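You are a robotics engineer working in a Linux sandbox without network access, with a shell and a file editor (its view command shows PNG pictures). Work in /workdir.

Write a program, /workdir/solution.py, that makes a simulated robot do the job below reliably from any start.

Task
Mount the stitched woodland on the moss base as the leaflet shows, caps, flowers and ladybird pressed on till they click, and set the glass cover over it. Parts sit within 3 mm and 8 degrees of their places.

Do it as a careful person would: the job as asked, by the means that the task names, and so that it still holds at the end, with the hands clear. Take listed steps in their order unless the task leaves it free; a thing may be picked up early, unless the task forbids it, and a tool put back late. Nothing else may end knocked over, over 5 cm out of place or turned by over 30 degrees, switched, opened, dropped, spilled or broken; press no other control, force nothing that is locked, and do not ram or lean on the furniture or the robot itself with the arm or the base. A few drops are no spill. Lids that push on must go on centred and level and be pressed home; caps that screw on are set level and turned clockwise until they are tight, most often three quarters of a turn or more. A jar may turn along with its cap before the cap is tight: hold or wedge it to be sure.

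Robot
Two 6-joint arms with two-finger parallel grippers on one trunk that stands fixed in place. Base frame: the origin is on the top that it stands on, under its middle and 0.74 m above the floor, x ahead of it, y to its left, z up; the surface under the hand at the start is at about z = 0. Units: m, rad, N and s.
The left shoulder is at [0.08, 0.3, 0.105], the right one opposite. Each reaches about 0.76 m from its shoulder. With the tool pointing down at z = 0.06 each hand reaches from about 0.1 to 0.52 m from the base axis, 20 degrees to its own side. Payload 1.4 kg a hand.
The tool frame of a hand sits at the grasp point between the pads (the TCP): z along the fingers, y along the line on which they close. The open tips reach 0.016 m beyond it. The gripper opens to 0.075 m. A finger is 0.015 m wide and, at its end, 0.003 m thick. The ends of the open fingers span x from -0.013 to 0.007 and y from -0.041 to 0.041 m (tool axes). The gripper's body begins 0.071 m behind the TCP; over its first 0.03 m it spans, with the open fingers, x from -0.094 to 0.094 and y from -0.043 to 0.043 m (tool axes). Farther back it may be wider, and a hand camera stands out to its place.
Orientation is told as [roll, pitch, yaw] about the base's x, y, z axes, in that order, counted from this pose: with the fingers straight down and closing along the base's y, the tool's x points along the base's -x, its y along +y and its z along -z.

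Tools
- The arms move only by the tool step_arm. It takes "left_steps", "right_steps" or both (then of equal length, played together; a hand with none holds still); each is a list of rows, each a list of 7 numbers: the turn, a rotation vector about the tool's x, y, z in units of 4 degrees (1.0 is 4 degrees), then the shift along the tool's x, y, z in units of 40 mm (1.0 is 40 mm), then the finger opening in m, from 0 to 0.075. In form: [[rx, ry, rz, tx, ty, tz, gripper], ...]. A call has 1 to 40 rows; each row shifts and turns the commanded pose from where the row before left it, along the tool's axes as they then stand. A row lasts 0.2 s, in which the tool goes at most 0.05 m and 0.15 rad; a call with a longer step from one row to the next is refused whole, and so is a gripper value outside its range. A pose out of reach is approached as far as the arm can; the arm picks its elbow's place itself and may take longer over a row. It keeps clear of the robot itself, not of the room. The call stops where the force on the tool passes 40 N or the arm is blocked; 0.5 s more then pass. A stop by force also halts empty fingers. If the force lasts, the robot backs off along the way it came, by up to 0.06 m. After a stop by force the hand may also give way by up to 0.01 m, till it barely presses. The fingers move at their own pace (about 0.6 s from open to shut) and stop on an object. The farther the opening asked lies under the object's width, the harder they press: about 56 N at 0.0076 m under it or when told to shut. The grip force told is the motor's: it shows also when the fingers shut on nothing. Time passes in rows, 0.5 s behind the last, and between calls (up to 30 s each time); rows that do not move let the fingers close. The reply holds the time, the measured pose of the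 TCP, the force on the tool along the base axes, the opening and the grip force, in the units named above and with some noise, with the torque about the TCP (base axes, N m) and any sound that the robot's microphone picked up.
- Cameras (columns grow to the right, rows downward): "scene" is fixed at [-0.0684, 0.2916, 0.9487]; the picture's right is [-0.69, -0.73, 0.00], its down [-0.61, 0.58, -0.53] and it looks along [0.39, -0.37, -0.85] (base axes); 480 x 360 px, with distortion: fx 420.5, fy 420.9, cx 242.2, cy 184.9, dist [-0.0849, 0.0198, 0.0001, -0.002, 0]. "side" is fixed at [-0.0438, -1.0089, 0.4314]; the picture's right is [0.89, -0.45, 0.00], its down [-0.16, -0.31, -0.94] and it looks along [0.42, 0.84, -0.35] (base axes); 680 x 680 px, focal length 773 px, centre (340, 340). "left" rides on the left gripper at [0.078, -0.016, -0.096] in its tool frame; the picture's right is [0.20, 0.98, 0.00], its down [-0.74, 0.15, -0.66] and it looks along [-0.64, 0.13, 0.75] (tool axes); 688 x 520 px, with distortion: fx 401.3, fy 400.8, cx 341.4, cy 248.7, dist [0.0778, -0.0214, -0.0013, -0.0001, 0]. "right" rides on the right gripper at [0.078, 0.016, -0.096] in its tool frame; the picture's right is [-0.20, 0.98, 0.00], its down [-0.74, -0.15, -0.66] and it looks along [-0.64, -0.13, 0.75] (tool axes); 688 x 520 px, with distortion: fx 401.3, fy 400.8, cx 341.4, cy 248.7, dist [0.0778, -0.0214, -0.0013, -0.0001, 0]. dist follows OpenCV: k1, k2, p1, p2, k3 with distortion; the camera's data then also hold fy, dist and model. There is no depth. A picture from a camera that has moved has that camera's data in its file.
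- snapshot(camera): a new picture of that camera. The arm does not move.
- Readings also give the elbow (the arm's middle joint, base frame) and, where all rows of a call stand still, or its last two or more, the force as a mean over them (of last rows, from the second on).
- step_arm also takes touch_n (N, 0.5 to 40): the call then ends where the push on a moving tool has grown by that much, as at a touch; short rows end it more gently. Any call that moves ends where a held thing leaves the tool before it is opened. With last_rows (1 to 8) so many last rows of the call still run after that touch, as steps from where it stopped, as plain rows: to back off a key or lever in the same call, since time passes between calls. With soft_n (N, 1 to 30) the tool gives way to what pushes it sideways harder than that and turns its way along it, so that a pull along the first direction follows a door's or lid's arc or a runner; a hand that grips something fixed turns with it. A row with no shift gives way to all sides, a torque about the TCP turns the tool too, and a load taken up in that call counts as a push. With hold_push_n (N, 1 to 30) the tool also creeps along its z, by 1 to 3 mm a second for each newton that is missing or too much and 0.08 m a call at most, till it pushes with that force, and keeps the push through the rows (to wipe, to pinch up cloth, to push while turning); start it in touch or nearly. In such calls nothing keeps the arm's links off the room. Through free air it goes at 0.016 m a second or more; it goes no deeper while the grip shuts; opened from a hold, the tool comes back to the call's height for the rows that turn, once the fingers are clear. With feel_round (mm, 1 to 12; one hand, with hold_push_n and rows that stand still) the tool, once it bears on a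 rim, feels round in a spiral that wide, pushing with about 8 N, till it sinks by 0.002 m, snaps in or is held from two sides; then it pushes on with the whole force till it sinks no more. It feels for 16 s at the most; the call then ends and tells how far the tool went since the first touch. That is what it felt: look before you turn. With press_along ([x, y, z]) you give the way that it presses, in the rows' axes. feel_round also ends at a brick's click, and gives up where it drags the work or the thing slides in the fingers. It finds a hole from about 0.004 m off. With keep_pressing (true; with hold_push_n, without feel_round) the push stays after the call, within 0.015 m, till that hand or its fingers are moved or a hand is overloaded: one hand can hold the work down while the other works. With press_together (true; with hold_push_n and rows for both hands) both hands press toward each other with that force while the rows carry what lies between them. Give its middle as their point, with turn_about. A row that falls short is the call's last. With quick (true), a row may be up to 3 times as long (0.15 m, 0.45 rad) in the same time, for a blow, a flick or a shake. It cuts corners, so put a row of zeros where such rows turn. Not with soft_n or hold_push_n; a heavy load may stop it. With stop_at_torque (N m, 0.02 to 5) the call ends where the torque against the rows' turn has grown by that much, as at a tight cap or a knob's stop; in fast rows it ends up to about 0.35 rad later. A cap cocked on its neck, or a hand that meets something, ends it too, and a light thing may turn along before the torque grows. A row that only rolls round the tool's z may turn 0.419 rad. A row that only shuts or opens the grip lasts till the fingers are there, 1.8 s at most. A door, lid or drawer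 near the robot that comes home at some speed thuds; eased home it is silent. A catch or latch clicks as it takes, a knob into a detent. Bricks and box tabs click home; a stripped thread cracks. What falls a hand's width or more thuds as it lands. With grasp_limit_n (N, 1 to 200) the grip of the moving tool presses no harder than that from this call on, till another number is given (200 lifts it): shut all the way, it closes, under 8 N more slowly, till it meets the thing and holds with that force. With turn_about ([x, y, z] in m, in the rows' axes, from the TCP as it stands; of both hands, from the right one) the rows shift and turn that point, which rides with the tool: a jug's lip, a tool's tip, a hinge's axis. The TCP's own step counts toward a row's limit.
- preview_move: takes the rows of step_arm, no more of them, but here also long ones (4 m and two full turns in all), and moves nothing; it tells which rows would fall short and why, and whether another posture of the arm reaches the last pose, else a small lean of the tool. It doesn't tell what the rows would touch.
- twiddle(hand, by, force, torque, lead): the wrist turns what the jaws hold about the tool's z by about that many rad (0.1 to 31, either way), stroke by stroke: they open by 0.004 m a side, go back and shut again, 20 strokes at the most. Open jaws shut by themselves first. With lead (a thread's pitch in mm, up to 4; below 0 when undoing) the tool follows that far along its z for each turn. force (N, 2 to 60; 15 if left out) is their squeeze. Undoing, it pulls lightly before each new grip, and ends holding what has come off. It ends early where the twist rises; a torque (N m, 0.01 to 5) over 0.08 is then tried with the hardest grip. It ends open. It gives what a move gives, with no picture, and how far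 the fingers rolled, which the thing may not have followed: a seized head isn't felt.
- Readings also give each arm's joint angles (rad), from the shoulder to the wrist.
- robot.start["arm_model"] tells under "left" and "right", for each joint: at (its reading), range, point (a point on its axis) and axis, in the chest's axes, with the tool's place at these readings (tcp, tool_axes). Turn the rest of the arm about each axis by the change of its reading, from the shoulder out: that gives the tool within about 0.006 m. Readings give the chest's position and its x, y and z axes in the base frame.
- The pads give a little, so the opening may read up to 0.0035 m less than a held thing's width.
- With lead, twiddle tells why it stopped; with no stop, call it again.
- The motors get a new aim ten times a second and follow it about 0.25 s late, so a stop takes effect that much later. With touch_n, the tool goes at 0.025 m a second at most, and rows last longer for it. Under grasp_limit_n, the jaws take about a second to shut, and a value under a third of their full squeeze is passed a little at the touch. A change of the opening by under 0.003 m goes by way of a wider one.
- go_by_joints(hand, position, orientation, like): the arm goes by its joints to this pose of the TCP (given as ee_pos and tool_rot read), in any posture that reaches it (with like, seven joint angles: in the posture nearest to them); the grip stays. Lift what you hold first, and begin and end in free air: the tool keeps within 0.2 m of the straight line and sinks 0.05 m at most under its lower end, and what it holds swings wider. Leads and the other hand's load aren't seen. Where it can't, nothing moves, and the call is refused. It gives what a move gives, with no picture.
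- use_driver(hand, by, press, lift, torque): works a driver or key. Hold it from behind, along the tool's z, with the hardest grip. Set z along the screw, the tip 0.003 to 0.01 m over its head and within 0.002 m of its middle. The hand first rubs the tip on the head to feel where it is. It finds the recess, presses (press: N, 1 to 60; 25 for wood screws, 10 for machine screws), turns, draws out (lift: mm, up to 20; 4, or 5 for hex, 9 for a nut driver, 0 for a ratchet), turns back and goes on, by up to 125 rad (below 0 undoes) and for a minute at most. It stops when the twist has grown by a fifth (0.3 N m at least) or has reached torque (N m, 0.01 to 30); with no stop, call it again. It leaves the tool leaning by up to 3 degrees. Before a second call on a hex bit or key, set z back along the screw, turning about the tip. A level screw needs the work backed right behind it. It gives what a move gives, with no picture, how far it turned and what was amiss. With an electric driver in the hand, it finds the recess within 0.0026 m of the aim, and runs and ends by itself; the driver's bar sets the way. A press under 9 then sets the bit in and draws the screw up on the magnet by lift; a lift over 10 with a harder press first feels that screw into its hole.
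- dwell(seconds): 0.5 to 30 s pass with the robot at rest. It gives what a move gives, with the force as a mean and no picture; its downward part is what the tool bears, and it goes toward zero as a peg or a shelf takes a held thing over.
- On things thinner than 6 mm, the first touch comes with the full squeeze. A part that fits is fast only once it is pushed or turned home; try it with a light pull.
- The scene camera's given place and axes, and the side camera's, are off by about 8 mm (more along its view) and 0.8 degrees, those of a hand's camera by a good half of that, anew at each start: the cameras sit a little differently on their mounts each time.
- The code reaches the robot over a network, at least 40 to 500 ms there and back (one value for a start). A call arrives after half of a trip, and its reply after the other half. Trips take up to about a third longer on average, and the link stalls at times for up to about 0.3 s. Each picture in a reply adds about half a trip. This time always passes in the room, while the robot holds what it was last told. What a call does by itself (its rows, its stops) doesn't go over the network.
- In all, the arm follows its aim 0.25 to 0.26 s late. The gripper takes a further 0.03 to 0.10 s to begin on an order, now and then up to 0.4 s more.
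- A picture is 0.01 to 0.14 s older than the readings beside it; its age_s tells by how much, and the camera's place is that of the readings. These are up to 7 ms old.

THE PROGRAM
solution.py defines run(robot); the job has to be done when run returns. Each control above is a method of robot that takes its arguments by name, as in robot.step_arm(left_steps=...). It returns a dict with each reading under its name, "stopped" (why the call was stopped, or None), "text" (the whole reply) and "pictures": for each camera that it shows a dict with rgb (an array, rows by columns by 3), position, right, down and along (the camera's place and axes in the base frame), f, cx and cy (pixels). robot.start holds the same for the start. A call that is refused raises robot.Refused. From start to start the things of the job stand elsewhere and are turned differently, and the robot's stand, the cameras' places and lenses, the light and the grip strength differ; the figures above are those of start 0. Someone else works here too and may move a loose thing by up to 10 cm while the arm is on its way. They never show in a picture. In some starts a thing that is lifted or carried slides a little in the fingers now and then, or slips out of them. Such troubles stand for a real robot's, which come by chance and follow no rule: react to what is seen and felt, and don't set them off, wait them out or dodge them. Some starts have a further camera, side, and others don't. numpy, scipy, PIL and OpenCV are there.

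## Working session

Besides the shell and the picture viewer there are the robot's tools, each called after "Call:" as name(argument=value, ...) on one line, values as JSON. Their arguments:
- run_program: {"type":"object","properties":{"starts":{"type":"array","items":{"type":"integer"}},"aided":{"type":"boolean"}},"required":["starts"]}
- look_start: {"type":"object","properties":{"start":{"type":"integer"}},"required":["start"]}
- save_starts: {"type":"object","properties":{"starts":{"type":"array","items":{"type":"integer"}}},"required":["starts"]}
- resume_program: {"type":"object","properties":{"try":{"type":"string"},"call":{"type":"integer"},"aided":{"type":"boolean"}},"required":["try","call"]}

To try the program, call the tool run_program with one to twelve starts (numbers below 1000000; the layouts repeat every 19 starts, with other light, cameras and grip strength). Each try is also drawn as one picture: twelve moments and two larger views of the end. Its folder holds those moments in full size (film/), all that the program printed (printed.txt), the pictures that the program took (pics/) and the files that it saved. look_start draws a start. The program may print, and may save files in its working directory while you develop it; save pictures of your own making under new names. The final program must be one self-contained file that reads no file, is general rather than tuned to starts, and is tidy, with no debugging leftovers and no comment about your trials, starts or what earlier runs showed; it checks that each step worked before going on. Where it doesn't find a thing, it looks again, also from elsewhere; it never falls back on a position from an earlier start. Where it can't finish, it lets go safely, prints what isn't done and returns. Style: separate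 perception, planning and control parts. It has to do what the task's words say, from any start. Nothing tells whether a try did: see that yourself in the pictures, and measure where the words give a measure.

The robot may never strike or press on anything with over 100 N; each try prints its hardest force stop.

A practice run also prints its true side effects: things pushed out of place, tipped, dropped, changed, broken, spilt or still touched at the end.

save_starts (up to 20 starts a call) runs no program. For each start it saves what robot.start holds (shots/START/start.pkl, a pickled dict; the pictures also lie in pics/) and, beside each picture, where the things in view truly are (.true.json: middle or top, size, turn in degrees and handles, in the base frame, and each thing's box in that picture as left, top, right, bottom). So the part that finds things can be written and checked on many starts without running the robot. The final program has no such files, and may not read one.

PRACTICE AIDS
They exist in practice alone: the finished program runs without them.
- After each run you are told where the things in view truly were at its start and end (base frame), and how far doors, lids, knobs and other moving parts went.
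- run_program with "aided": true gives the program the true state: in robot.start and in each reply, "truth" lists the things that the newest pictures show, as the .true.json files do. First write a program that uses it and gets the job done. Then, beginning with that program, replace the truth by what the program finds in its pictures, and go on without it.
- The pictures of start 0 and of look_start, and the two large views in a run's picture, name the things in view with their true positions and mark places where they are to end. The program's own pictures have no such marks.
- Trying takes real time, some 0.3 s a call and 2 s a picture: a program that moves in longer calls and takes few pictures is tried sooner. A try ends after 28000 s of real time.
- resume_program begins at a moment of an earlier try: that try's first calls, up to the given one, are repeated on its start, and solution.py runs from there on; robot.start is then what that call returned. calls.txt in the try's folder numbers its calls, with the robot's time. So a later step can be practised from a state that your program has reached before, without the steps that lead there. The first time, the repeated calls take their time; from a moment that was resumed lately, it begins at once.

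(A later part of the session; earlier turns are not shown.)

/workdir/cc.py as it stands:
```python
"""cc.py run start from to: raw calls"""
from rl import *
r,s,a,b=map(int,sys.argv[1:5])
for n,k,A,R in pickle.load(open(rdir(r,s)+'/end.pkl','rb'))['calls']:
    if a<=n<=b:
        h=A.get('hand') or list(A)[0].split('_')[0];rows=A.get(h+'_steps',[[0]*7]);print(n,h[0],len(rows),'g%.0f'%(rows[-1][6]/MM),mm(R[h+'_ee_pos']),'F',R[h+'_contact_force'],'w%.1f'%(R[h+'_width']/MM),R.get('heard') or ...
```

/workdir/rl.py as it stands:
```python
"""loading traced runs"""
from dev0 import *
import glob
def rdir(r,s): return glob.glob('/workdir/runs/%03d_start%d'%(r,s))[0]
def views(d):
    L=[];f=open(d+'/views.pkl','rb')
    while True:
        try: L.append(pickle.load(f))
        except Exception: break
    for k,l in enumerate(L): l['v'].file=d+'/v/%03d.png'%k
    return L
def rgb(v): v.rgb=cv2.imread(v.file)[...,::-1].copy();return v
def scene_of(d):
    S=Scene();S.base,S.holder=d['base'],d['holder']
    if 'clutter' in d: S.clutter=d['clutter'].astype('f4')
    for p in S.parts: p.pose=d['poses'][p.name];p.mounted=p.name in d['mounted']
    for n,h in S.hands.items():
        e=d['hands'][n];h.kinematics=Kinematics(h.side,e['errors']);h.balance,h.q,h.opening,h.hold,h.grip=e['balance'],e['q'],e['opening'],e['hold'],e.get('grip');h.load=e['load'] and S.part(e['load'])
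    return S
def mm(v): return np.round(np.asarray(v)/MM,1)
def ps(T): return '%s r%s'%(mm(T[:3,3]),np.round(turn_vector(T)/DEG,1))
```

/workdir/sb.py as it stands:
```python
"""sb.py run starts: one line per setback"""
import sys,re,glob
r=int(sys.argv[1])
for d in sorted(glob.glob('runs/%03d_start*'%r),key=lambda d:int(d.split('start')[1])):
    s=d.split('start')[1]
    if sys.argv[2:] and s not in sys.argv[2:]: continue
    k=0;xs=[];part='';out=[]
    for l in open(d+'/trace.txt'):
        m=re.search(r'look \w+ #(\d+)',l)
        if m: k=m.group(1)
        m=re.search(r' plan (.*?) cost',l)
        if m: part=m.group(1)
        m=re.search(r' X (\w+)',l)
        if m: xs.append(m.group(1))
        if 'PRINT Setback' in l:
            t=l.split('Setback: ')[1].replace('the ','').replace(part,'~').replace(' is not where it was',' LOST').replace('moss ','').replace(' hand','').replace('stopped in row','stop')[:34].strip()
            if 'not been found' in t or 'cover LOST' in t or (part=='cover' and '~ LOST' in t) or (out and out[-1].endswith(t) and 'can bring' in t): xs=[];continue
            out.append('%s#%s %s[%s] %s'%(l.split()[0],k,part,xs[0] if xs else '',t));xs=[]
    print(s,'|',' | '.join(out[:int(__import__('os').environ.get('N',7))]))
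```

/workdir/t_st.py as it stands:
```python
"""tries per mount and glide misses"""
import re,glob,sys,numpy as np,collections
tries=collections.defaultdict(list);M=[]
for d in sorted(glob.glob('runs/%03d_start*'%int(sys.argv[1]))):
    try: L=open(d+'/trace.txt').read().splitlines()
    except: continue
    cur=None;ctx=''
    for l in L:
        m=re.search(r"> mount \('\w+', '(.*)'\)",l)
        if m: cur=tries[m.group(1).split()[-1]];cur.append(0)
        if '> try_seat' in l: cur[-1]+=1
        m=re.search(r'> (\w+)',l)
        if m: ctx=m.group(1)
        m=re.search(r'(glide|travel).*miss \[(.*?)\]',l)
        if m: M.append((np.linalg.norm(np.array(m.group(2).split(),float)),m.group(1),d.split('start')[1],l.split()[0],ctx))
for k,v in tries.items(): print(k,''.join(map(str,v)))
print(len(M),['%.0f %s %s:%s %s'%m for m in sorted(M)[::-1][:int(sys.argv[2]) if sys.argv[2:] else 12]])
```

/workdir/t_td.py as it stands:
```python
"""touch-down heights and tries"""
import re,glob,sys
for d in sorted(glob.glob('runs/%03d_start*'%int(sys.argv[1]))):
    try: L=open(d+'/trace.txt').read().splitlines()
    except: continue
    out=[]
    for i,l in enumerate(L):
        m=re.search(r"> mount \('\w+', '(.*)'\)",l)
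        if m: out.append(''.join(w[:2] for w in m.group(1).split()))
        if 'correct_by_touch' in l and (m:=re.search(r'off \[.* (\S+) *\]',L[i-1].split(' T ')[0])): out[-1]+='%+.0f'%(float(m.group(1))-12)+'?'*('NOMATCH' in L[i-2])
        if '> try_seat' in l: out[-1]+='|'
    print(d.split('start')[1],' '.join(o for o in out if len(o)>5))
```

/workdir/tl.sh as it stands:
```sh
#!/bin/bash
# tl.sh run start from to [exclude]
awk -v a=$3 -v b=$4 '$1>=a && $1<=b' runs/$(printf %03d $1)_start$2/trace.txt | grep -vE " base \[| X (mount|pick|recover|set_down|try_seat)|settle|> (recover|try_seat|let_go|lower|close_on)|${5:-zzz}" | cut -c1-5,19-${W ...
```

Call:
run_program(starts=[41,42,43,44,46,47,48,49,50,51,52,54], aided=true)

```text
start 41: the program ran to its end; ended at 1642 s after 805 calls; force stops 0; side effects: none; picture: runs/022_start41/film.png
truly, at the start (base frame, m): moss base middle [0.317, -0.008, 0.017], turned -87.0 degrees; stitched snail middle [0.164, 0.332, 0.018], turned -134.0 degrees; stitched acorn middle [0.135, 0.069, 0.021], turned 11.0 degrees; stitched acorn middle [0.31, 0.445, 0.027], turned -114.0 degrees; tall fern middle [0.551, 0.333, 0.005], turned -149.0 degrees; short fern middle [0.463, 0.099, 0.005], turned -2.0 degrees; short toadstool stalk middle [0.129, 0.172, 0.023], turned -99.0 degrees; medium toadstool stalk middle [0.187, 0.225, 0.033], turned -35.0 degrees; tall toadstool stalk middle [0.421, 0.34, 0.05], turned -90.0 degrees; short flower stem middle [0.51, 0.472, 0.027], turned -175.0 degrees; tall flower stem middle [0.421, 0.27, 0.046], turned -90.0 degrees; glass cover middle [0.264, -0.378, 0.091], turned -95.0 degrees; toadstool cap middle [0.439, -0.371, 0.009], turned -177.0 degrees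; toadstool cap middle [0.339, -0.212, 0.01], turned 88.0 degrees; toadstool cap middle [0.111, -0.126, 0.014], turned -136.0 degrees; flower head middle [0.392, 0.197, 0.027], turned -139.0 degrees
truly, at the end (base frame, m): moss base middle [0.317, -0.008, 0.017], turned -87.0 degrees; stitched snail middle [0.257, -0.003, 0.041], turned -87.0 degrees; stitched acorn middle [0.295, 0.012, 0.043], turned 160.0 degrees; stitched acorn middle [0.266, -0.055, 0.043], turned -13.0 degrees; tall fern middle [0.366, 0.037, 0.073], turned 93.0 degrees; short fern middle [0.364, -0.053, 0.064], turned 94.0 degrees; short toadstool stalk middle [0.298, -0.029, 0.045], turned 155.0 degrees; medium toadstool stalk middle [0.322, 0.041, 0.055], turned 169.0 degrees; tall toadstool stalk middle [0.349, -0.009, 0.066], turned -159.0 degrees; short flower stem middle [0.272, 0.044, 0.049], turned 93.0 degrees; tall flower stem middle [0.317, -0.07, 0.062], turned -143.0 degrees; glass cover middle [0.319, -0.008, 0.109], turned -8.0 degrees; toadstool cap middle [0.298, -0.029, 0.069], turned -118.0 degrees; toadstool cap middle [0.322, 0.041, 0.09], turned -55.0 degrees; toadstool cap middle [0.349, -0.009, 0.116], turned 47.0 degrees; flower head middle [0.272, 0.044, 0.077], turned -26.0 degrees
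Setback: the snail did not go home.
The woodland is mounted and covered.
cpu 131 views 221 rss 254

start 42: the program ran to its end; ended at 1266 s after 652 calls; force stops 0; side effects: none; picture: runs/022_start42/film.png
truly, at the start (base frame, m): moss base middle [0.3, -0.02, 0.017], turned -82.0 degrees; stitched snail middle [0.155, 0.395, 0.018], turned 149.0 degrees; stitched acorn middle [0.168, 0.171, 0.021], turned -113.0 degrees; stitched acorn middle [0.251, 0.29, 0.027], turned -90.0 degrees; tall fern middle [0.129, 0.088, 0.005], turned 174.0 degrees; short fern middle [0.504, 0.312, 0.005], turned 86.0 degrees; short toadstool stalk middle [0.257, 0.441, 0.023], turned -68.0 degrees; medium toadstool stalk middle [0.508, 0.394, 0.033], turned -56.0 degrees; tall toadstool stalk middle [0.421, 0.29, 0.05], turned -90.0 degrees; tall flower stem middle [0.421, 0.22, 0.046], turned -90.0 degrees; glass cover middle [0.336, -0.442, 0.091], turned 87.0 degrees; toadstool cap middle [0.468, -0.178, 0.009], turned -78.0 degrees; toadstool cap middle [0.298, -0.202, 0.01], turned -162.0 degrees; toadstool cap middle [0.09, -0.112, 0.014], turned 112.0 degrees; flower head middle [0.106, 0.043, 0.01], turned -8.0 degrees; flower head middle [0.399, 0.333, 0.027], turned 94.0 degrees
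truly, at the end (base frame, m): moss base middle [0.301, -0.019, 0.017], turned -82.0 degrees; stitched snail middle [0.24, -0.02, 0.041], turned -83.0 degrees; stitched acorn middle [0.277, -0.002, 0.043], turned 115.0 degrees; stitched acorn middle [0.253, -0.07, 0.043], turned 137.0 degrees; tall fern middle [0.346, 0.029, 0.073], turned -84.0 degrees; short fern middle [0.35, -0.061, 0.064], turned 99.0 degrees; short toadstool stalk middle [0.283, -0.042, 0.045], turned 168.0 degrees; medium toadstool stalk middle [0.302, 0.029, 0.055], turned -131.0 degrees; tall toadstool stalk middle [0.333, -0.018, 0.066], turned -140.0 degrees; short flower stem middle [0.252, 0.028, 0.049], turned -170.0 degrees; tall flower stem middle [0.306, -0.081, 0.062], turned -143.0 degrees; glass cover middle [0.3, -0.021, 0.109], turned -179.0 degrees; toadstool cap middle [0.283, -0.042, 0.069], turned 170.0 degrees; toadstool cap middle [0.302, 0.029, 0.09], turned 96.0 degrees; toadstool cap middle [0.333, -0.018, 0.116], turned 159.0 degrees; flower head middle [0.252, 0.028, 0.077], turned 90.0 degrees
The woodland is mounted and covered.
cpu 126 views 191 rss 253

start 43: the program ran to its end; ended at 1250 s after 586 calls; force stops 0; side effects: none; picture: runs/022_start43/film.png
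truly, at the start (base frame, m): moss base middle [0.324, 0.015, 0.017], turned -93.0 degrees; stitched snail middle [0.182, 0.245, 0.018], turned 45.0 degrees; stitched acorn middle [0.537, 0.363, 0.021], turned 23.0 degrees; stitched acorn middle [0.12, 0.064, 0.021], turned -57.0 degrees; tall fern middle [0.497, 0.261, 0.005], turned 57.0 degrees; short fern middle [0.182, 0.455, 0.005], turned -19.0 degrees; short toadstool stalk middle [0.519, 0.428, 0.023], turned 4.0 degrees; medium toadstool stalk middle [0.402, 0.471, 0.033], turned 92.0 degrees; tall toadstool stalk middle [0.421, 0.34, 0.05], turned -90.0 degrees; short flower stem middle [0.579, 0.335, 0.027], turned -49.0 degrees; tall flower stem middle [0.421, 0.27, 0.046], turned -90.0 degrees; glass cover middle [0.389, -0.324, 0.091], turned 92.0 degrees; toadstool cap middle [0.294, -0.18, 0.009], turned -123.0 degrees; toadstool cap middle [0.104, -0.002, 0.01], turned 174.0 degrees; toadstool cap middle [0.163, -0.164, 0.014], turned 23.0 degrees; flower head middle [0.224, 0.518, 0.009], turned -17.0 degrees
truly, at the end (base frame, m): moss base middle [0.324, 0.015, 0.017], turned -93.0 degrees; stitched snail middle [0.265, 0.026, 0.041], turned -93.0 degrees; stitched acorn middle [0.304, 0.037, 0.043], turned 108.0 degrees; stitched acorn middle [0.267, -0.026, 0.043], turned 117.0 degrees; tall fern middle [0.378, 0.054, 0.073], turned 86.0 degrees; short fern middle [0.37, 0.006, 0.05], turned -89.0 degrees; short toadstool stalk middle [0.303, -0.004, 0.045], turned -69.0 degrees; medium toadstool stalk middle [0.334, 0.062, 0.055], turned 44.0 degrees; tall toadstool stalk middle [0.356, 0.01, 0.066], turned -150.0 degrees; short flower stem middle [0.579, 0.335, 0.027], turned -49.0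 degrees; tall flower stem middle [0.282, 0.488, 0.04], turned -43.0 degrees; glass cover middle [0.389, -0.324, 0.091], turned 92.0 degrees; toadstool cap middle [0.294, -0.18, 0.009], turned -123.0 degrees; toadstool cap middle [0.104, -0.002, 0.01], turned 174.0 degrees; toadstool cap middle [0.163, -0.164, 0.014], turned 23.0 degrees; flower head middle [0.224, 0.518, 0.009], turned -17.0 degrees
Setback: the short fern does not sit in its place.
Setback: the short fern has not been found.
Setback: the left hand fell short of its aim.
Setback: the left hand fell short of its aim.
Setback: the left hand fell short of its aim.
CAP
cpu 130 views 171 rss 252

start 44: the program ran to its end; ended at 1347 s after 688 calls; force stops 0; side effects: none; picture: runs/022_start44/film.png
truly, at the start (base frame, m): moss base middle [0.316, -0.13, 0.017], turned -90.0 degrees; stitched snail middle [0.191, 0.027, 0.007], turned -93.0 degrees; stitched acorn middle [0.272, 0.005, 0.021], turned 35.0 degrees; stitched acorn middle [0.52, 0.315, 0.021], turned 171.0 degrees; tall fern middle [0.403, 0.372, 0.005], turned 147.0 degrees; short fern middle [0.292, 0.349, 0.005], turned 97.0 degrees; short toadstool stalk middle [0.12, -0.055, 0.023], turned 130.0 degrees; medium toadstool stalk middle [0.14, 0.137, 0.033], turned 28.0 degrees; tall toadstool stalk middle [0.421, 0.19, 0.05], turned -90.0 degrees; short flower stem middle [0.365, 0.004, 0.027], turned 130.0 degrees; tall flower stem middle [0.421, 0.12, 0.046], turned -90.0 degrees; glass cover middle [0.182, -0.515, 0.091], turned -3.0 degrees; toadstool cap middle [0.459, -0.161, 0.009], turned -4.0 degrees; toadstool cap middle [0.339, -0.378, 0.01], turned -78.0 degrees; toadstool cap middle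 [0.151, -0.321, 0.014], turned 106.0 degrees; flower head middle [0.48, 0.206, 0.009], turned 115.0 degrees
truly, at the end (base frame, m): moss base middle [0.316, -0.13, 0.017], turned -90.0 degrees; stitched snail middle [0.256, -0.122, 0.041], turned -90.0 degrees; stitched acorn middle [0.262, -0.174, 0.043], turned -64.0 degrees; stitched acorn middle [0.295, -0.109, 0.043], turned -38.0 degrees; tall fern middle [0.368, -0.089, 0.073], turned 90.0 degrees; short fern middle [0.36, -0.179, 0.064], turned 90.0 degrees; short toadstool stalk middle [0.296, -0.15, 0.045], turned 48.0 degrees; medium toadstool stalk middle [0.324, -0.082, 0.055], turned -1.0 degrees; tall toadstool stalk middle [0.348, -0.133, 0.066], turned -131.0 degrees; short flower stem middle [0.274, -0.076, 0.049], turned 115.0 degrees; tall flower stem middle [0.313, -0.192, 0.062], turned 12.0 degrees; glass cover middle [0.315, -0.132, 0.109], turned 147.0 degrees; toadstool cap middle [0.296, -0.15, 0.069], turned -132.0 degrees; toadstool cap middle [0.324, -0.082, 0.09], turned -16.0 degrees; toadstool cap middle [0.348, -0.133, 0.116], turned -28.0 degrees; flower head middle [0.274, -0.076, 0.077], turned 97.0 degrees
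Setback: no free way for the right hand.
The woodland is mounted and covered.
cpu 125 views 193 rss 258

start 46: the program ran to its end; ended at 1497 s after 723 calls; force stops 0; side effects: none; picture: runs/022_start46/film.png
truly, at the start (base frame, m): moss base middle [0.339, -0.061, 0.017], turned -89.0 degrees; stitched snail middle [0.397, 0.44, 0.018], turned -139.0 degrees; stitched acorn middle [0.162, 0.385, 0.021], turned 140.0 degrees; stitched acorn middle [0.579, 0.248, 0.021], turned 16.0 degrees; tall fern middle [0.243, 0.106, 0.005], turned 93.0 degrees; short fern middle [0.464, 0.17, 0.005], turned 14.0 degrees; short toadstool stalk middle [0.505, 0.288, 0.023], turned -146.0 degrees; medium toadstool stalk middle [0.457, 0.436, 0.033], turned 24.0 degrees; tall toadstool stalk middle [0.411, 0.295, 0.05], turned -89.0 degrees; short flower stem middle [0.175, 0.006, 0.027], turned 164.0 degrees; tall flower stem middle [0.412, 0.225, 0.046], turned -89.0 degrees; glass cover middle [0.256, -0.43, 0.091], turned -95.0 degrees; toadstool cap middle [0.445, -0.362, 0.009], turned -42.0 degrees; toadstool cap middle [0.43, -0.219, 0.01], turned -77.0 degrees; toadstool cap middle [0.235, -0.244, 0.014], turned -111.0 degrees; flower head middle [0.477, 0.238, 0.009], turned -84.0 degrees
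truly, at the end (base frame, m): moss base middle [0.338, -0.062, 0.017], turned -89.0 degrees; stitched snail middle [0.278, -0.054, 0.041], turned -90.0 degrees; stitched acorn middle [0.317, -0.041, 0.043], turned 3.0 degrees; stitched acorn middle [0.285, -0.106, 0.043], turned 100.0 degrees; tall fern middle [0.39, -0.019, 0.073], turned 91.0 degrees; short fern middle [0.383, -0.11, 0.064], turned -89.0 degrees; short toadstool stalk middle [0.319, -0.082, 0.045], turned -167.0 degrees; medium toadstool stalk middle [0.346, -0.014, 0.055], turned -56.0 degrees; tall toadstool stalk middle [0.37, -0.064, 0.066], turned -137.0 degrees; short flower stem middle [0.296, -0.008, 0.049], turned -180.0 degrees; tall flower stem middle [0.336, -0.124, 0.062], turned -140.0 degrees; glass cover middle [0.338, -0.063, 0.109], turned 7.0 degrees; toadstool cap middle [0.319, -0.082, 0.069], turned 7.0 degrees; toadstool cap middle [0.346, -0.014, 0.09], turned -173.0 degrees; toadstool cap middle [0.37, -0.064, 0.116], turned -83.0 degrees; flower head middle [0.296, -0.008, 0.077], turned 27.0 degrees
Setback: the blue flower is not where it was.
Setback: the blue flower is not where it was.
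The woodland is mounted and covered.
cpu 135 views 212 rss 264

start 47: the program ran to its end; ended at 1726 s after 801 calls; force stops 0; side effects: none; picture: runs/022_start47/film.png
truly, at the start (base frame, m): moss base middle [0.292, -0.145, 0.017], turned -96.0 degrees; stitched snail middle [0.425, 0.323, 0.018], turned -157.0 degrees; stitched acorn middle [0.482, 0.153, 0.021], turned 179.0 degrees; stitched acorn middle [0.195, 0.325, 0.021], turned 131.0 degrees; tall fern middle [0.141, 0.245, 0.005], turned -82.0 degrees; short fern middle [0.33, 0.324, 0.005], turned -106.0 degrees; short toadstool stalk middle [0.557, 0.113, 0.023], turned -77.0 degrees; medium toadstool stalk middle [0.141, 0.303, 0.033], turned -2.0 degrees; tall toadstool stalk middle [0.409, 0.189, 0.05], turned -87.0 degrees; tall flower stem middle [0.413, 0.119, 0.046], turned -87.0 degrees; glass cover middle [0.226, -0.484, 0.091], turned 81.0 degrees; toadstool cap middle [0.463, -0.375, 0.009], turned -156.0 degrees; toadstool cap middle [0.379, -0.339, 0.01], turned -87.0 degrees; toadstool cap middle [0.25, -0.313, 0.014], turned -62.0 degrees; flower head middle [0.469, 0.035, 0.009], turned 80.0 degrees; flower head middle [0.491, 0.205, 0.009], turned -127.0 degrees
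truly, at the end (base frame, m): moss base middle [0.292, -0.144, 0.017], turned -96.0 degrees; stitched snail middle [0.233, -0.13, 0.041], turned -96.0 degrees; stitched acorn middle [0.273, -0.121, 0.043], turned 140.0 degrees; stitched acorn middle [0.233, -0.182, 0.043], turned -27.0 degrees; tall fern middle [0.348, -0.108, 0.073], turned -95.0 degrees; short fern middle [0.33, -0.197, 0.064], turned 84.0 degrees; short toadstool stalk middle [0.27, -0.162, 0.045], turned -51.0 degrees; medium toadstool stalk middle [0.305, -0.098, 0.055], turned -95.0 degrees; tall toadstool stalk middle [0.323, -0.151, 0.066], turned -134.0 degrees; short flower stem middle [0.255, -0.086, 0.049], turned 168.0 degrees; tall flower stem middle [0.282, -0.206, 0.062], turned 2.0 degrees; glass cover middle [0.29, -0.145, 0.109], turned 162.0 degrees; toadstool cap middle [0.27, -0.162, 0.069], turned 91.0 degrees; toadstool cap middle [0.305, -0.098, 0.09], turned -39.0 degrees; toadstool cap middle [0.323, -0.151, 0.116], turned -160.0 degrees; flower head middle [0.255, -0.086, 0.077], turned 33.0 degrees
Setback: the right hand fell short of its aim.
Setback: the medium stalk is not where it was.
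The woodland is mounted and covered.
cpu 168 views 221 rss 600

start 48: the program ran to its end; ended at 1511 s after 786 calls; force stops 0; side effects: none; picture: runs/022_start48/film.png
truly, at the start (base frame, m): moss base middle [0.33, -0.129, 0.017], turned -87.0 degrees; stitched snail middle [0.154, 0.302, 0.018], turned 179.0 degrees; stitched acorn middle [0.06, 0.086, 0.021], turned -13.0 degrees; stitched acorn middle [0.112, 0.097, 0.021], turned 168.0 degrees; tall fern middle [0.508, 0.25, 0.005], turned 29.0 degrees; short fern middle [0.559, 0.132, 0.005], turned 21.0 degrees; short toadstool stalk middle [0.153, 0.117, 0.023], turned 151.0 degrees; medium toadstool stalk middle [0.316, 0.326, 0.033], turned 94.0 degrees; tall toadstool stalk middle [0.421, 0.19, 0.05], turned -90.0 degrees; short flower stem middle [0.129, 0.256, 0.027], turned 49.0 degrees; tall flower stem middle [0.421, 0.12, 0.046], turned -90.0 degrees; glass cover middle [0.44, -0.483, 0.091], turned 0.0 degrees; toadstool cap middle [0.175, -0.393, 0.009], turned -63.0 degrees; toadstool cap middle [0.156, -0.217, 0.01], turned 99.0 degrees; toadstool cap middle [0.255, -0.323, 0.014], turned 111.0 degrees; flower head middle [0.147, -0.066, 0.009], turned 15.0 degrees
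truly, at the end (base frame, m): moss base middle [0.33, -0.129, 0.017], turned -87.0 degrees; stitched snail middle [0.269, -0.124, 0.041], turned -87.0 degrees; stitched acorn middle [0.278, -0.176, 0.043], turned -63.0 degrees; stitched acorn middle [0.308, -0.109, 0.043], turned -80.0 degrees; tall fern middle [0.38, -0.085, 0.073], turned -86.0 degrees; short fern middle [0.376, -0.175, 0.064], turned -88.0 degrees; short toadstool stalk middle [0.311, -0.15, 0.045], turned 109.0 degrees; medium toadstool stalk middle [0.336, -0.081, 0.055], turned -98.0 degrees; tall toadstool stalk middle [0.362, -0.131, 0.066], turned -127.0 degrees; short flower stem middle [0.285, -0.077, 0.049], turned -119.0 degrees; tall flower stem middle [0.33, -0.192, 0.062], turned -105.0 degrees; glass cover middle [0.329, -0.131, 0.109], turned 75.0 degrees; toadstool cap middle [0.311, -0.15, 0.069], turned 172.0 degrees; toadstool cap middle [0.336, -0.081, 0.09], turned -83.0 degrees; toadstool cap middle [0.362, -0.131, 0.116], turned 144.0 degrees; flower head middle [0.285, -0.077, 0.077], turned -156.0 degrees
Setback: the snail did not go home.
Setback: the snail is not where it was.
The woodland is mounted and covered.
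cpu 123 views 213 rss 257

start 49: the program ran to its end; ended at 1274 s after 644 calls; force stops 0; side effects: none; picture: runs/022_start49/film.png
truly, at the start (base frame, m): moss base middle [0.281, 0.363, 0.017], turned 15.0 degrees; stitched snail middle [0.079, 0.751, 0.018], turned 56.0 degrees; stitched acorn middle [0.448, 0.33, 0.021], turned -85.0 degrees; stitched acorn middle [0.058, 0.495, 0.021], turned -127.0 degrees; tall fern middle [0.611, 0.74, 0.005], turned -33.0 degrees; short fern middle [0.457, 0.399, 0.005], turned 121.0 degrees; short toadstool stalk middle [0.482, 0.536, 0.023], turned -175.0 degrees; medium toadstool stalk middle [0.512, 0.604, 0.033], turned 52.0 degrees; tall toadstool stalk middle [0.421, 0.69, 0.05], turned -90.0 degrees; short flower stem middle [0.162, 0.631, 0.027], turned 140.0 degrees; tall flower stem middle [0.421, 0.62, 0.046], turned -90.0 degrees; glass cover middle [0.443, -0.023, 0.091], turned -164.0 degrees; toadstool cap middle [0.278, -0.027, 0.009], turned 99.0 degrees; toadstool cap middle [0.161, 0.184, 0.01], turned -16.0 degrees; toadstool cap middle [0.468, 0.268, 0.014], turned -13.0 degrees; flower head middle [0.354, 0.618, 0.027], turned 48.0 degrees
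truly, at the end (base frame, m): moss base middle [0.281, 0.363, 0.017], turned 14.0 degrees; stitched snail middle [0.289, 0.303, 0.041], turned 14.0 degrees; stitched acorn middle [0.266, 0.337, 0.043], turned 167.0 degrees; stitched acorn middle [0.337, 0.321, 0.043], turned 46.0 degrees; tall fern middle [0.645, 0.724, 0.005], turned -39.0 degrees; short fern middle [0.317, 0.417, 0.064], turned -167.0 degrees; short toadstool stalk middle [0.306, 0.348, 0.045], turned 33.0 degrees; medium toadstool stalk middle [0.233, 0.359, 0.055], turned -9.0 degrees; tall toadstool stalk middle [0.276, 0.394, 0.066], turned -92.0 degrees; short flower stem middle [0.24, 0.309, 0.049], turned 127.0 degrees; tall flower stem middle [0.342, 0.375, 0.062], turned -107.0 degrees; glass cover middle [0.443, -0.023, 0.091], turned -164.0 degrees; toadstool cap middle [0.306, 0.348, 0.069], turned 143.0 degrees; toadstool cap middle [0.233, 0.359, 0.09], turned -152.0 degrees; toadstool cap middle [0.276, 0.394, 0.116], turned -2.0 degrees; flower head middle [0.24, 0.309, 0.077], turned -127.0 degrees
Setback: the left hand has lost sight of the tall fern.
Setback: the left hand has lost sight of the tall fern.
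Setback: the left hand has lost sight of the tall fern.
Setback: the left hand did not get hold of the tall fern.
Setback: no hand can bring the tall fern to its place.
Not done: tall fern, cover.
cpu 192 views 191 rss 281

start 50: the program ran to its end; ended at 1427 s after 731 calls; force stops 0; side effects: none; picture: runs/022_start50/film.png
truly, at the start (base frame, m): moss base middle [0.334, 0.266, 0.017], turned 170.0 degrees; stitched snail middle [0.556, 0.611, 0.018], turned -76.0 degrees; stitched acorn middle [0.278, 0.721, 0.01], turned 151.0 degrees; stitched acorn middle [0.603, 0.678, 0.021], turned 8.0 degrees; tall fern middle [0.074, 0.496, 0.005], turned 123.0 degrees; short fern middle [0.551, 0.531, 0.005], turned 174.0 degrees; short toadstool stalk middle [0.118, 0.597, 0.023], turned 100.0 degrees; medium toadstool stalk middle [0.125, 0.647, 0.033], turned -155.0 degrees; tall toadstool stalk middle [0.421, 0.59, 0.05], turned -90.0 degrees; short flower stem middle [0.155, 0.539, 0.027], turned -10.0 degrees; tall flower stem middle [0.421, 0.52, 0.046], turned -90.0 degrees; glass cover middle [0.45, -0.123, 0.091], turned -104.0 degrees; toadstool cap middle [0.429, 0.102, 0.009], turned 119.0 degrees; toadstool cap middle [0.31, 0.072, 0.01], turned -84.0 degrees; toadstool cap middle [0.229, 0.085, 0.014], turned 158.0 degrees; flower head middle [0.175, 0.716, 0.009], turned -111.0 degrees
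truly, at the end (base frame, m): moss base middle [0.334, 0.266, 0.017], turned 170.0 degrees; stitched snail middle [0.352, 0.323, 0.041], turned 171.0 degrees; stitched acorn middle [0.3, 0.326, 0.043], turned 5.0 degrees; stitched acorn middle [0.358, 0.283, 0.043], turned 15.0 degrees; tall fern middle [0.366, 0.207, 0.073], turned 169.0 degrees; short fern middle [0.279, 0.231, 0.064], turned 170.0 degrees; short toadstool stalk middle [0.318, 0.289, 0.045], turned 22.0 degrees; medium toadstool stalk middle [0.38, 0.249, 0.055], turned 70.0 degrees; tall toadstool stalk middle [0.326, 0.235, 0.066], turned -127.0 degrees; short flower stem middle [0.394, 0.298, 0.049], turned 111.0 degrees; tall flower stem middle [0.274, 0.279, 0.062], turned -112.0 degrees; glass cover middle [0.332, 0.267, 0.109], turned -24.0 degrees; toadstool cap middle [0.318, 0.289, 0.069], turned 140.0 degrees; toadstool cap middle [0.38, 0.249, 0.09], turned 143.0 degrees; toadstool cap middle [0.326, 0.235, 0.116], turned -178.0 degrees; flower head middle [0.394, 0.298, 0.077], turned -178.0 degrees
Setback: the left hand did not get hold of the short fern.
The woodland is mounted and covered.
cpu 147 views 207 rss 260

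start 51: the program ran to its end; ended at 1677 s after 791 calls; force stops 0; side effects: none; picture: runs/022_start51/film.png
truly, at the start (base frame, m): moss base middle [0.316, 0.27, 0.017], turned -90.0 degrees; stitched snail middle [0.214, 0.731, 0.018], turned 132.0 degrees; stitched acorn middle [0.061, 0.502, 0.021], turned -11.0 degrees; stitched acorn middle [0.473, 0.385, 0.021], turned 5.0 degrees; tall fern middle [0.161, 0.453, 0.005], turned -164.0 degrees; short fern middle [0.505, 0.639, 0.005], turned 59.0 degrees; short toadstool stalk middle [0.479, 0.44, 0.023], turned -126.0 degrees; medium toadstool stalk middle [0.449, 0.34, 0.033], turned 149.0 degrees; tall toadstool stalk middle [0.421, 0.59, 0.05], turned -90.0 degrees; short flower stem middle [0.022, 0.52, 0.027], turned -42.0 degrees; tall flower stem middle [0.421, 0.52, 0.046], turned -90.0 degrees; glass cover middle [0.202, -0.089, 0.091], turned 147.0 degrees; toadstool cap middle [0.502, -0.037, 0.009], turned -74.0 degrees; toadstool cap middle [0.407, 0.081, 0.01], turned -84.0 degrees; toadstool cap middle [0.116, 0.109, 0.014], turned -105.0 degrees; flower head middle [0.239, 0.64, 0.027], turned -52.0 degrees
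truly, at the end (base frame, m): moss base middle [0.29, 0.272, 0.017], turned -96.0 degrees; stitched snail middle [0.232, 0.286, 0.041], turned -96.0 degrees; stitched acorn middle [0.271, 0.296, 0.043], turned -86.0 degrees; stitched acorn middle [0.232, 0.234, 0.043], turned -150.0 degrees; tall fern middle [0.346, 0.309, 0.073], turned -96.0 degrees; short fern middle [0.329, 0.22, 0.064], turned 85.0 degrees; short toadstool stalk middle [0.268, 0.254, 0.045], turned 178.0 degrees; medium toadstool stalk middle [0.303, 0.319, 0.055], turned 124.0 degrees; tall toadstool stalk middle [0.322, 0.266, 0.066], turned -154.0 degrees; short flower stem middle [0.254, 0.33, 0.049], turned 150.0 degrees; tall flower stem middle [0.281, 0.211, 0.062], turned -16.0 degrees; glass cover middle [0.288, 0.272, 0.109], turned -136.0 degrees; toadstool cap middle [0.268, 0.254, 0.069], turned -68.0 degrees; toadstool cap middle [0.303, 0.319, 0.09], turned 179.0 degrees; toadstool cap middle [0.322, 0.266, 0.116], turned 100.0 degrees; flower head middle [0.254, 0.33, 0.077], turned 115.0 degrees
Setback: out of the left hand's reach.
Setback: the white flower is not where it was.
The woodland is mounted and covered.
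cpu 145 views 218 rss 243

start 52: the program ran to its end; ended at 3737 s after 1903 calls; force stops 0; side effects: none; picture: runs/022_start52/film.png
truly, at the start (base frame, m): moss base middle [0.355, -0.038, 0.017], turned -80.0 degrees; stitched snail middle [0.387, 0.431, 0.018], turned 37.0 degrees; stitched acorn middle [0.194, 0.021, 0.021], turned -124.0 degrees; stitched acorn middle [0.14, 0.054, 0.021], turned 24.0 degrees; tall fern middle [0.083, 0.156, 0.005], turned -61.0 degrees; short fern middle [0.601, 0.345, 0.005], turned 111.0 degrees; short toadstool stalk middle [0.173, 0.304, 0.023], turned 118.0 degrees; medium toadstool stalk middle [0.504, 0.284, 0.033], turned -84.0 degrees; tall toadstool stalk middle [0.421, 0.29, 0.05], turned -90.0 degrees; short flower stem middle [0.486, 0.14, 0.027], turned 139.0 degrees; tall flower stem middle [0.421, 0.22, 0.046], turned -90.0 degrees; glass cover middle [0.422, -0.39, 0.091], turned 28.0 degrees; toadstool cap middle [0.175, -0.095, 0.009], turned 28.0 degrees; toadstool cap middle [0.218, -0.337, 0.01], turned 22.0 degrees; toadstool cap middle [0.239, -0.22, 0.014], turned 82.0 degrees; flower head middle [0.209, 0.393, 0.011], turned -178.0 degrees
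truly, at the end (base frame, m): moss base middle [0.357, -0.038, 0.017], turned -81.0 degrees; stitched snail middle [0.296, -0.04, 0.041], turned -80.0 degrees; stitched acorn middle [0.311, -0.09, 0.043], turned 50.0 degrees; stitched acorn middle [0.333, -0.021, 0.043], turned -17.0 degrees; tall fern middle [0.402, 0.012, 0.073], turned -82.0 degrees; short fern middle [0.408, -0.079, 0.064], turned 100.0 degrees; short toadstool stalk middle [0.34, -0.061, 0.045], turned 115.0 degrees; medium toadstool stalk middle [0.357, 0.011, 0.055], turned -113.0 degrees; tall toadstool stalk middle [0.389, -0.036, 0.066], turned -133.0 degrees; short flower stem middle [0.329, 0.015, 0.041], turned -8.0 degrees; tall flower stem middle [0.364, -0.1, 0.062], turned -131.0 degrees; glass cover middle [0.422, -0.39, 0.091], turned 28.0 degrees; toadstool cap middle [0.34, -0.061, 0.069], turned -151.0 degrees; toadstool cap middle [0.357, 0.011, 0.09], turned 125.0 degrees; toadstool cap middle [0.389, -0.036, 0.116], turned -116.0 degrees; flower head middle [0.176, -0.007, 0.009], turned 75.0 degrees
Setback: the white flower has turned against its seat.
Setback: the white flower did not go home.
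Setback: the white flower did not go home.
Setback: the white flower did not go home.
Setback: the white flower did not go home.
Not done: white flower, cover.
cpu 212 views 447 rss 253

start 54: the program ran to its end; ended at 1553 s after 812 calls; force stops 0; side effects: none; picture: runs/022_start54/film.png
truly, at the start (base frame, m): moss base middle [0.313, -0.169, 0.017], turned -84.0 degrees; stitched snail middle [0.19, 0.182, 0.007], turned -58.0 degrees; stitched acorn middle [0.544, 0.178, 0.021], turned -115.0 degrees; stitched acorn middle [0.357, -0.013, 0.01], turned -178.0 degrees; tall fern middle [0.346, 0.319, 0.005], turned -113.0 degrees; short fern middle [0.092, -0.091, 0.005], turned -172.0 degrees; short toadstool stalk middle [0.455, 0.273, 0.028], turned 38.0 degrees; medium toadstool stalk middle [0.536, 0.24, 0.033], turned 105.0 degrees; tall toadstool stalk middle [0.421, 0.19, 0.05], turned -90.0 degrees; short flower stem middle [0.332, 0.361, 0.027], turned 31.0 degrees; tall flower stem middle [0.421, 0.12, 0.046], turned -90.0 degrees; glass cover middle [0.136, -0.489, 0.091], turned -110.0 degrees; toadstool cap middle [0.386, -0.347, 0.009], turned -85.0 degrees; toadstool cap middle [0.386, -0.45, 0.01], turned 139.0 degrees; toadstool cap middle [0.15, -0.318, 0.014], turned -1.0 degrees; flower head middle [0.152, 0.009, 0.009], turned 45.0 degrees
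truly, at the end (base frame, m): moss base middle [0.313, -0.168, 0.017], turned -84.0 degrees; stitched snail middle [0.252, -0.166, 0.041], turned -84.0 degrees; stitched acorn middle [0.264, -0.218, 0.043], turned -143.0 degrees; stitched acorn middle [0.29, -0.15, 0.043], turned -147.0 degrees; tall fern middle [0.36, -0.121, 0.073], turned -84.0 degrees; short fern middle [0.361, -0.212, 0.064], turned 96.0 degrees; short toadstool stalk middle [0.295, -0.19, 0.045], turned -15.0 degrees; medium toadstool stalk middle [0.316, -0.12, 0.055], turned 62.0 degrees; tall toadstool stalk middle [0.345, -0.168, 0.066], turned -100.0 degrees; short flower stem middle [0.266, -0.119, 0.049], turned -62.0 degrees; tall flower stem middle [0.316, -0.231, 0.062], turned -101.0 degrees; glass cover middle [0.312, -0.17, 0.109], turned 17.0 degrees; toadstool cap middle [0.295, -0.19, 0.069], turned 154.0 degrees; toadstool cap middle [0.316, -0.12, 0.09], turned 38.0 degrees; toadstool cap middle [0.345, -0.168, 0.116], turned -38.0 degrees; flower head middle [0.266, -0.119, 0.077], turned -7.0 degrees
Setback: the left hand has lost sight of the inner acorn.
Setback: the inner acorn is not where it was.
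Setback: the left hand came down on something by the snail.
Setback: the left hand did not get hold of the snail.
The woodland is mounted and covered.
cpu 156 views 224 rss 288
```

```bash
cd /workdir && cp sol.py frozen5/sol22.py; python3 t_td.py 22; N=7 python3 sb.py 22 43 49 52; python3 t_st.py 22 8
```

```text
41 inac-1| ouac-1|||| sn+3|||||||| shst+0| mest+0| tast-0| tafe-6| shfe-2| shst-1| tast-1|
42 inac-1| ouac-1| shst+1| mest-0| tast-2| tafe-4||| shfe-5| shst-1| tast-2|
43 inac-2| ouac-1| shst+1| mest-0| tast+0| tafe-6| shfe-9|
44 inac+1| ouac+1| shst-0| mest+6| tast-0| tafe+1| shfe-3| shst+1| tast+4|
46 inac-2| ouac-2| shst-1| mest-1| tast-1| tafe-3| shfe-1| shst-2| tast-1|
47 inac-1| ouac-1| shst+2| mest+0| tast-0| tafe-7| shfe+2|||| shst-0| tast+2|
48 inac-1| ouac-2| sn+0|||||||| shst+1| mest+1| tast+0| tafe-3| shfe+5| shst-7| tast-0|
49 inac+0| ouac-0| shst+2| mest-1| tast-0| shfe+0| shst+1| tast-0|
50 inac+0| ouac+1| shst+1| mest-0| tast+2| tafe-2| shfe-0| shst-0| tast+0|
51 inac-1| ouac+0| shst+2| mest-0| tast+1| tafe+0| shfe-4||||||| shst-1| tast-1|
52 inac-1| ouac+0| shst+1| mest-1| tast-1| tafe-4| shfe+2||| shst-1| tast-2| whfl|-2|| whfl|-14|||||||| whfl|-15|||||||| whfl|-16|||||||| whfl|-15|||||||| whfl|-14|||||||| whfl|-14|||||||| whfl|-16|||||||| whfl|-16|||||||| whfl|-14|||||||| whfl|-16||||||||
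54 inac-1|| ouac-0| shst-0| mest-1| tast-1| tafe-3| shfe-2| shst-2| tast-2|
43 | 423#128 short fern[check_seated] ~ does not sit in its place. | 510#170 short fern[seek] left fell short of its aim. | 512#170 short fern[recover] left fell short of its aim. | 514#170 short fern[recover] left fell short of its aim. | 516#170 short fern[recover] left fell short of its aim. | 518#170 short fern[recover] left fell short of its aim. | 520#170 short fern[recover] left fell short of its aim.
49 | 292#90 tall fern[pick] left has lost sight of ~. | 307#96 tall fern[pick] left has lost sight of ~. | 323#101 tall fern[pick] left has lost sight of ~. | 478#145 tall fern[close_on] left did not get hold of ~. | 498#152 tall fern[clear_way] no can bring ~ to its place.
52 | 531#160 white flower[try_seat] ~ has turned against its seat. | 637#182 white flower[mount] ~ did not go home. | 765#208 white flower[mount] ~ did not go home. | 968#251 white flower[mount] ~ did not go home. | 1086#277 white flower[mount] ~ did not go home. | 1211#302 white flower[mount] ~ did not go home. | 1340#327 white flower[mount] ~ did not go home.
acorn 141111111111111111111121
snail 81111118111111
stalk 111111111111111111111111111111111111
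fern 11311111111411111171311
stem 1111111111111111111111
cap 111111111111111111111111111111111
flower 111111111111111111399199999199911
ladybird 11111111111
2568 ['24 travel 51:622 pick', '18 glide 41:777 set_cover', '17 glide 47:781 set_cover', '15 glide 51:524 let_go', '15 glide 47:270 slide', '14 glide 54:215 pick', '13 travel 47:253 pick', '12 glide 54:403 let_go']
```

```bash
cd /workdir && W=150 ./tl.sh 22 52 507 545 "travel\|look\|settle\|glance" | head -48; python3 cc.py 22 43 507 512 | cut -c1-420
```

```text
 507 press 13 F[1. -0.7 13.9] w28.2 off [-3.1 2.4 -3.3] 
 508 press 23 F[-1.6 0.9 23.8] w28.2 off [-4.9 1.8 -7.6] 
 509 relax off [-2.4 1.6 -2.1]
 510 dip -6.0 F[3.5 -1. 0.3] w28.2 off [-2.6 2.5 1.7]
 510 is_stuck False
 510 = False
 510 > touch_down 
 511 look left #155
 511 glance_at_base off [-2.6 2.8 1.6] T [-4.9 2.5 5.5] tilt 28
 511 measure_load 0.45/0.45 hold [-0.8 -2.7 -0. ] r[0. 0. 0.] off [-2.7 2.4 1.7] T [-4.9 2.5 5.5] tilt 28
 512 glide miss [0.7 0.1 -0.7] F[4.3 -2.7 0.8] w28.2 off [-3.7 -1.7 12.5]
 513 look left #156
 513 glance_at_base off [-4. 0.2 12.6] T [-6.2 -0.3 16.5] tilt 29
 513 measure_load 0.46/0.46 hold [-0.8 -2.7 -0. ] r[0. 0. 0.] off [-4. 0.1 12.6] T [-6.2 -0.3 16.5] tilt 29
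 516 dip 18.5 F[-4. 3. 5.5] w28.2 off [-1.6 -6.6 9.4]
 517 relax off [-1.2 -7. 10.9]
 518 look left #157
 518 glance_at_base off [-1.2 -7.3 10.2] T [-3.8 -6.9 14.5] tilt 31
 518 correct_by_touch hold [-2.7 -2.4 2.9] r[0. 0. 0.] off [-2.2 -6.4 7. ]
 519 dip -6.0 F[1.2 -2.2 0.7] w28.2 off [-1.6 -7.1 11.9]
 520 look left #158
 520 glance_at_base off [-1.8 -6.2 11.8] T [-3.8 -6.9 19.5] tilt 31
 520 measure_load 0.50/0.50 hold [-3.1 -1.8 2.9] r[0. 0. 0.] off [-2.5 -6.2 11.8] T [-3.8 -6.9 19.5] tilt 31
 521 glide miss [-0.9 0.2 -0.4] F[-3.1 3.1 -2.3] w28.2 off [-0.4 -0.8 10.6]
 522 look left #159
 522 glance_at_base off [-1.2 1.7 10.7] T [-2.6 0.3 18.5] tilt 30
 522 measure_load 0.50/0.50 hold [-3.5 -2.2 2.9] r[0. 0.1 0. ] off [-1.1 2.3 10.7] T [-2.6 0.3 18.5] tilt 30
 526 dip 14.2 F[-3.4 2.5 3.2] w28.2 off [0.1 -0.7 6.4]
 527 press 13 F[-0.2 0.9 3.4] w28.2 off [-30.2 4.2 -16.4] 
 528 press 23 F[1.2 -1.3 13.8] w28.2 off [-36.3 16. -42.9] 
 529 relax off [-35.8 15.5 -41.1]
 530 dip -6.0 F[2.4 -1.7 0.2] w28.2 off [-35.1 15.8 -36.6]
 530 is_stuck False
 530 = False
 531 look left #160
 531 glance_at_base off [-33.7 16.3 -36.8] 
 531 measure_load 0.43/0.43 hold [-3.6 -2.3 2.9] r[0. 0.1 0. ] off [-33.7 16.4 -36.8] T [-31.9 13.1 -29.6] tilt 19
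 531 PRINT Setback: the white flower has turned against its seat.
 532 plan white flower cost 0.7 left 28/14/10 
 532 > mount ('left', 'white flower')
 534 travel left [-1.07 0.38 1.45 1.29 0.17 1.69] miss [1.9 1.2 0.9]
 535 look left #161
 535 glance_at_base off [-1.8 3.5 20. ] 
 535 measure_load 0.24/0.43 hold [-3.6 -2.3 2.9] r[0. 0.1 0. ] off [-1.8 3.5 20. ] T [-1.4 5.2 26.5] tilt 30
 536 glide miss [1.1 0.6 1. ] F[0.8 0.2 1. ] w28.2 off [0. 1.2 12. ]
 537 look left #162
 537 glance_at_base off [0.1 1.8 11.5] T [0.9 3. 18.5] tilt 30
 537 measure_load 0.17/0.43 hold [-3.6 -2.3 2.9] r[0. 0.1 0. ] off [0.1 1.8 11.5] T [0.9 3. 18.5] tilt 30
507 r 28 g24 [ 55.5  84.9 242.3] F [-0.7, -2.9, -2.9] w23.2  
509 l 40 g22 [-115.   125.7  745.1] F [1.4, -0.2, -2.7] w21.9  
510 l 34 g22 [-100.3   73.6  666.2] F [1.4, -1.8, 3.7] w21.9  
511 l 1 g0 [-98.4  73.  666. ] F [0.0, 0.1, -0.2] w21.9  
512 l 40 g22 [-97.9  72.  665.9] F [-2.1, 0.9, 0.0] w21.9  
```

```bash
cd /workdir && W=150 ./tl.sh 22 43 384 421 "travel\|settle\|glide" | head -48
```

```text
 385 = F[0.5 0.7 1.3] w4.4
 386 relax 
 388 glide miss [1. -1.1 0.9] F[3. -1.9 1.9] w21.9 
 389 look right #117
 390 look left #118
 390 measure_load 0.35/0.35 hold [-2. -2. 0.6] r[-0.3 -3.8 -0.6] T tilt 100
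 390 plan short fern cost 1.4 right 5/61/-16 
 390 > mount ('right', 'short fern')
 391 travel left [0.8 -0.3 1.35 1.3 0. 0. ] miss [2. -0.5 -0.8]
 392 travel right [0.71 0.43 1.28 1.21 0.18 -0.75] miss [-0.6 1. 0.6]
 392 > touch_down 
 393 look right #119
 393 glance_at_base off [-3.3 0.9 26.6] 
 393 measure_load 0.66/0.66 hold [-3.3 -1.6 0.7] r[-0. -1.9 -0.2] off [-2.5 0.6 27. ] T [8. -2.2 40.5] tilt 0
 394 glide miss [-0.5 -0.2 -1.1] F[4.7 4. 1.5] w4.2 off [-0. -5.1 16.9]
 395 look right #120
 395 glance_at_base off [-1.3 -4.4 16.6] T [10.2 -6.1 30.5] tilt 1
 395 measure_load 0.70/0.70 hold [-2.6 -1.7 0.6] r[0.5 -2.7 1.3] off [-1.4 -4.2 16.4] T [10.2 -6.1 30.5] tilt 1
 397 dip 16.0 F[-2. -0.9 0.8] w4.2 off [1.4 -6.8 3. ]
 398 relax off [0.9 -7.2 3.3]
 399 look right #121
 399 glance_at_base off [0.8 -5.9 3.3] T [11.3 -7. 17.5] tilt 2
 399 correct_by_touch hold [0.8 -0.6 -9.4] r[0.5 -2.7 1.3] off [6.9 -6.8 12. ]
 400 dip -6.0 F[1.8 1. -1.7] w4.2 off [6.9 -6.9 13.9]
 401 look right #122
 401 glance_at_base off [6.5 -6.5 14.2] T [11.3 -7. 19.5] tilt 2
 401 measure_load 0.66/0.66 hold [1.5 0.3 -9.4] r[2. -4.1 2.5] off [5.7 -6.2 14. ] T [11.3 -7. 19.5] tilt 2
 402 glide miss [1.4 -0.1 -0.2] F[-4.4 -4.5 -2.4] w4.2 off [-0.6 1.9 15.8]
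 403 look right #123
 403 glance_at_base off [-1.1 1.8 16. ] T [3.8 1.6 21.5] tilt 2
 403 measure_load 0.67/0.67 hold [3.7 0.2 -9.3] r[2.6 -7.3 2.8] off [-2.4 2.4 15.3] T [3.8 1.6 21.5] tilt 2
 404 glide miss [0.5 -0.3 0.2] F[-4.4 -3.6 -2.1] w4.2 off [-0.5 1. 16.2]
 405 look right #124
 405 glance_at_base off [-0.5 1.5 16.4] T [3.8 0.6 22.5] tilt 4
 405 measure_load 0.70/0.70 hold [2.3 0.4 -9.4] r[2.8 -5.1 2.9] off [0.6 1.4 16.9] T [3.8 0.6 22.5] tilt 4
 411 dip 14.8 F[-3.4 -1.7 0.7] w4.2 off [1.7 -0.8 6.1]
 412 press 13 F[-0.7 -0.5 14.5] w4.2 off [1.5 -0.7 3.9] 
 413 relax off [0.8 0.3 6.2]
 414 look right #125
 414 glance_at_base off [-0. -0.2 6.1] T [1.8 0.5 11.5] tilt 6
 415 press 23 F[0.6 0.1 24.8] w4.2 off [1.7 -4.3 0.8] 
 415 = True
 416 relax off [-0.8 -2.1 5.6]
 418 glide miss [-0. 2. -0.2] F[-4.1 -2.8 -1.3] w23.2 
 418 seated True short fern 0.71 [-0. 0. -0.] r[0. 0. 0.] T [-40.3 2. -12.5] tilt 92
 419 look right #126
 419 glance_at_base 
 419 > check_seated 
```

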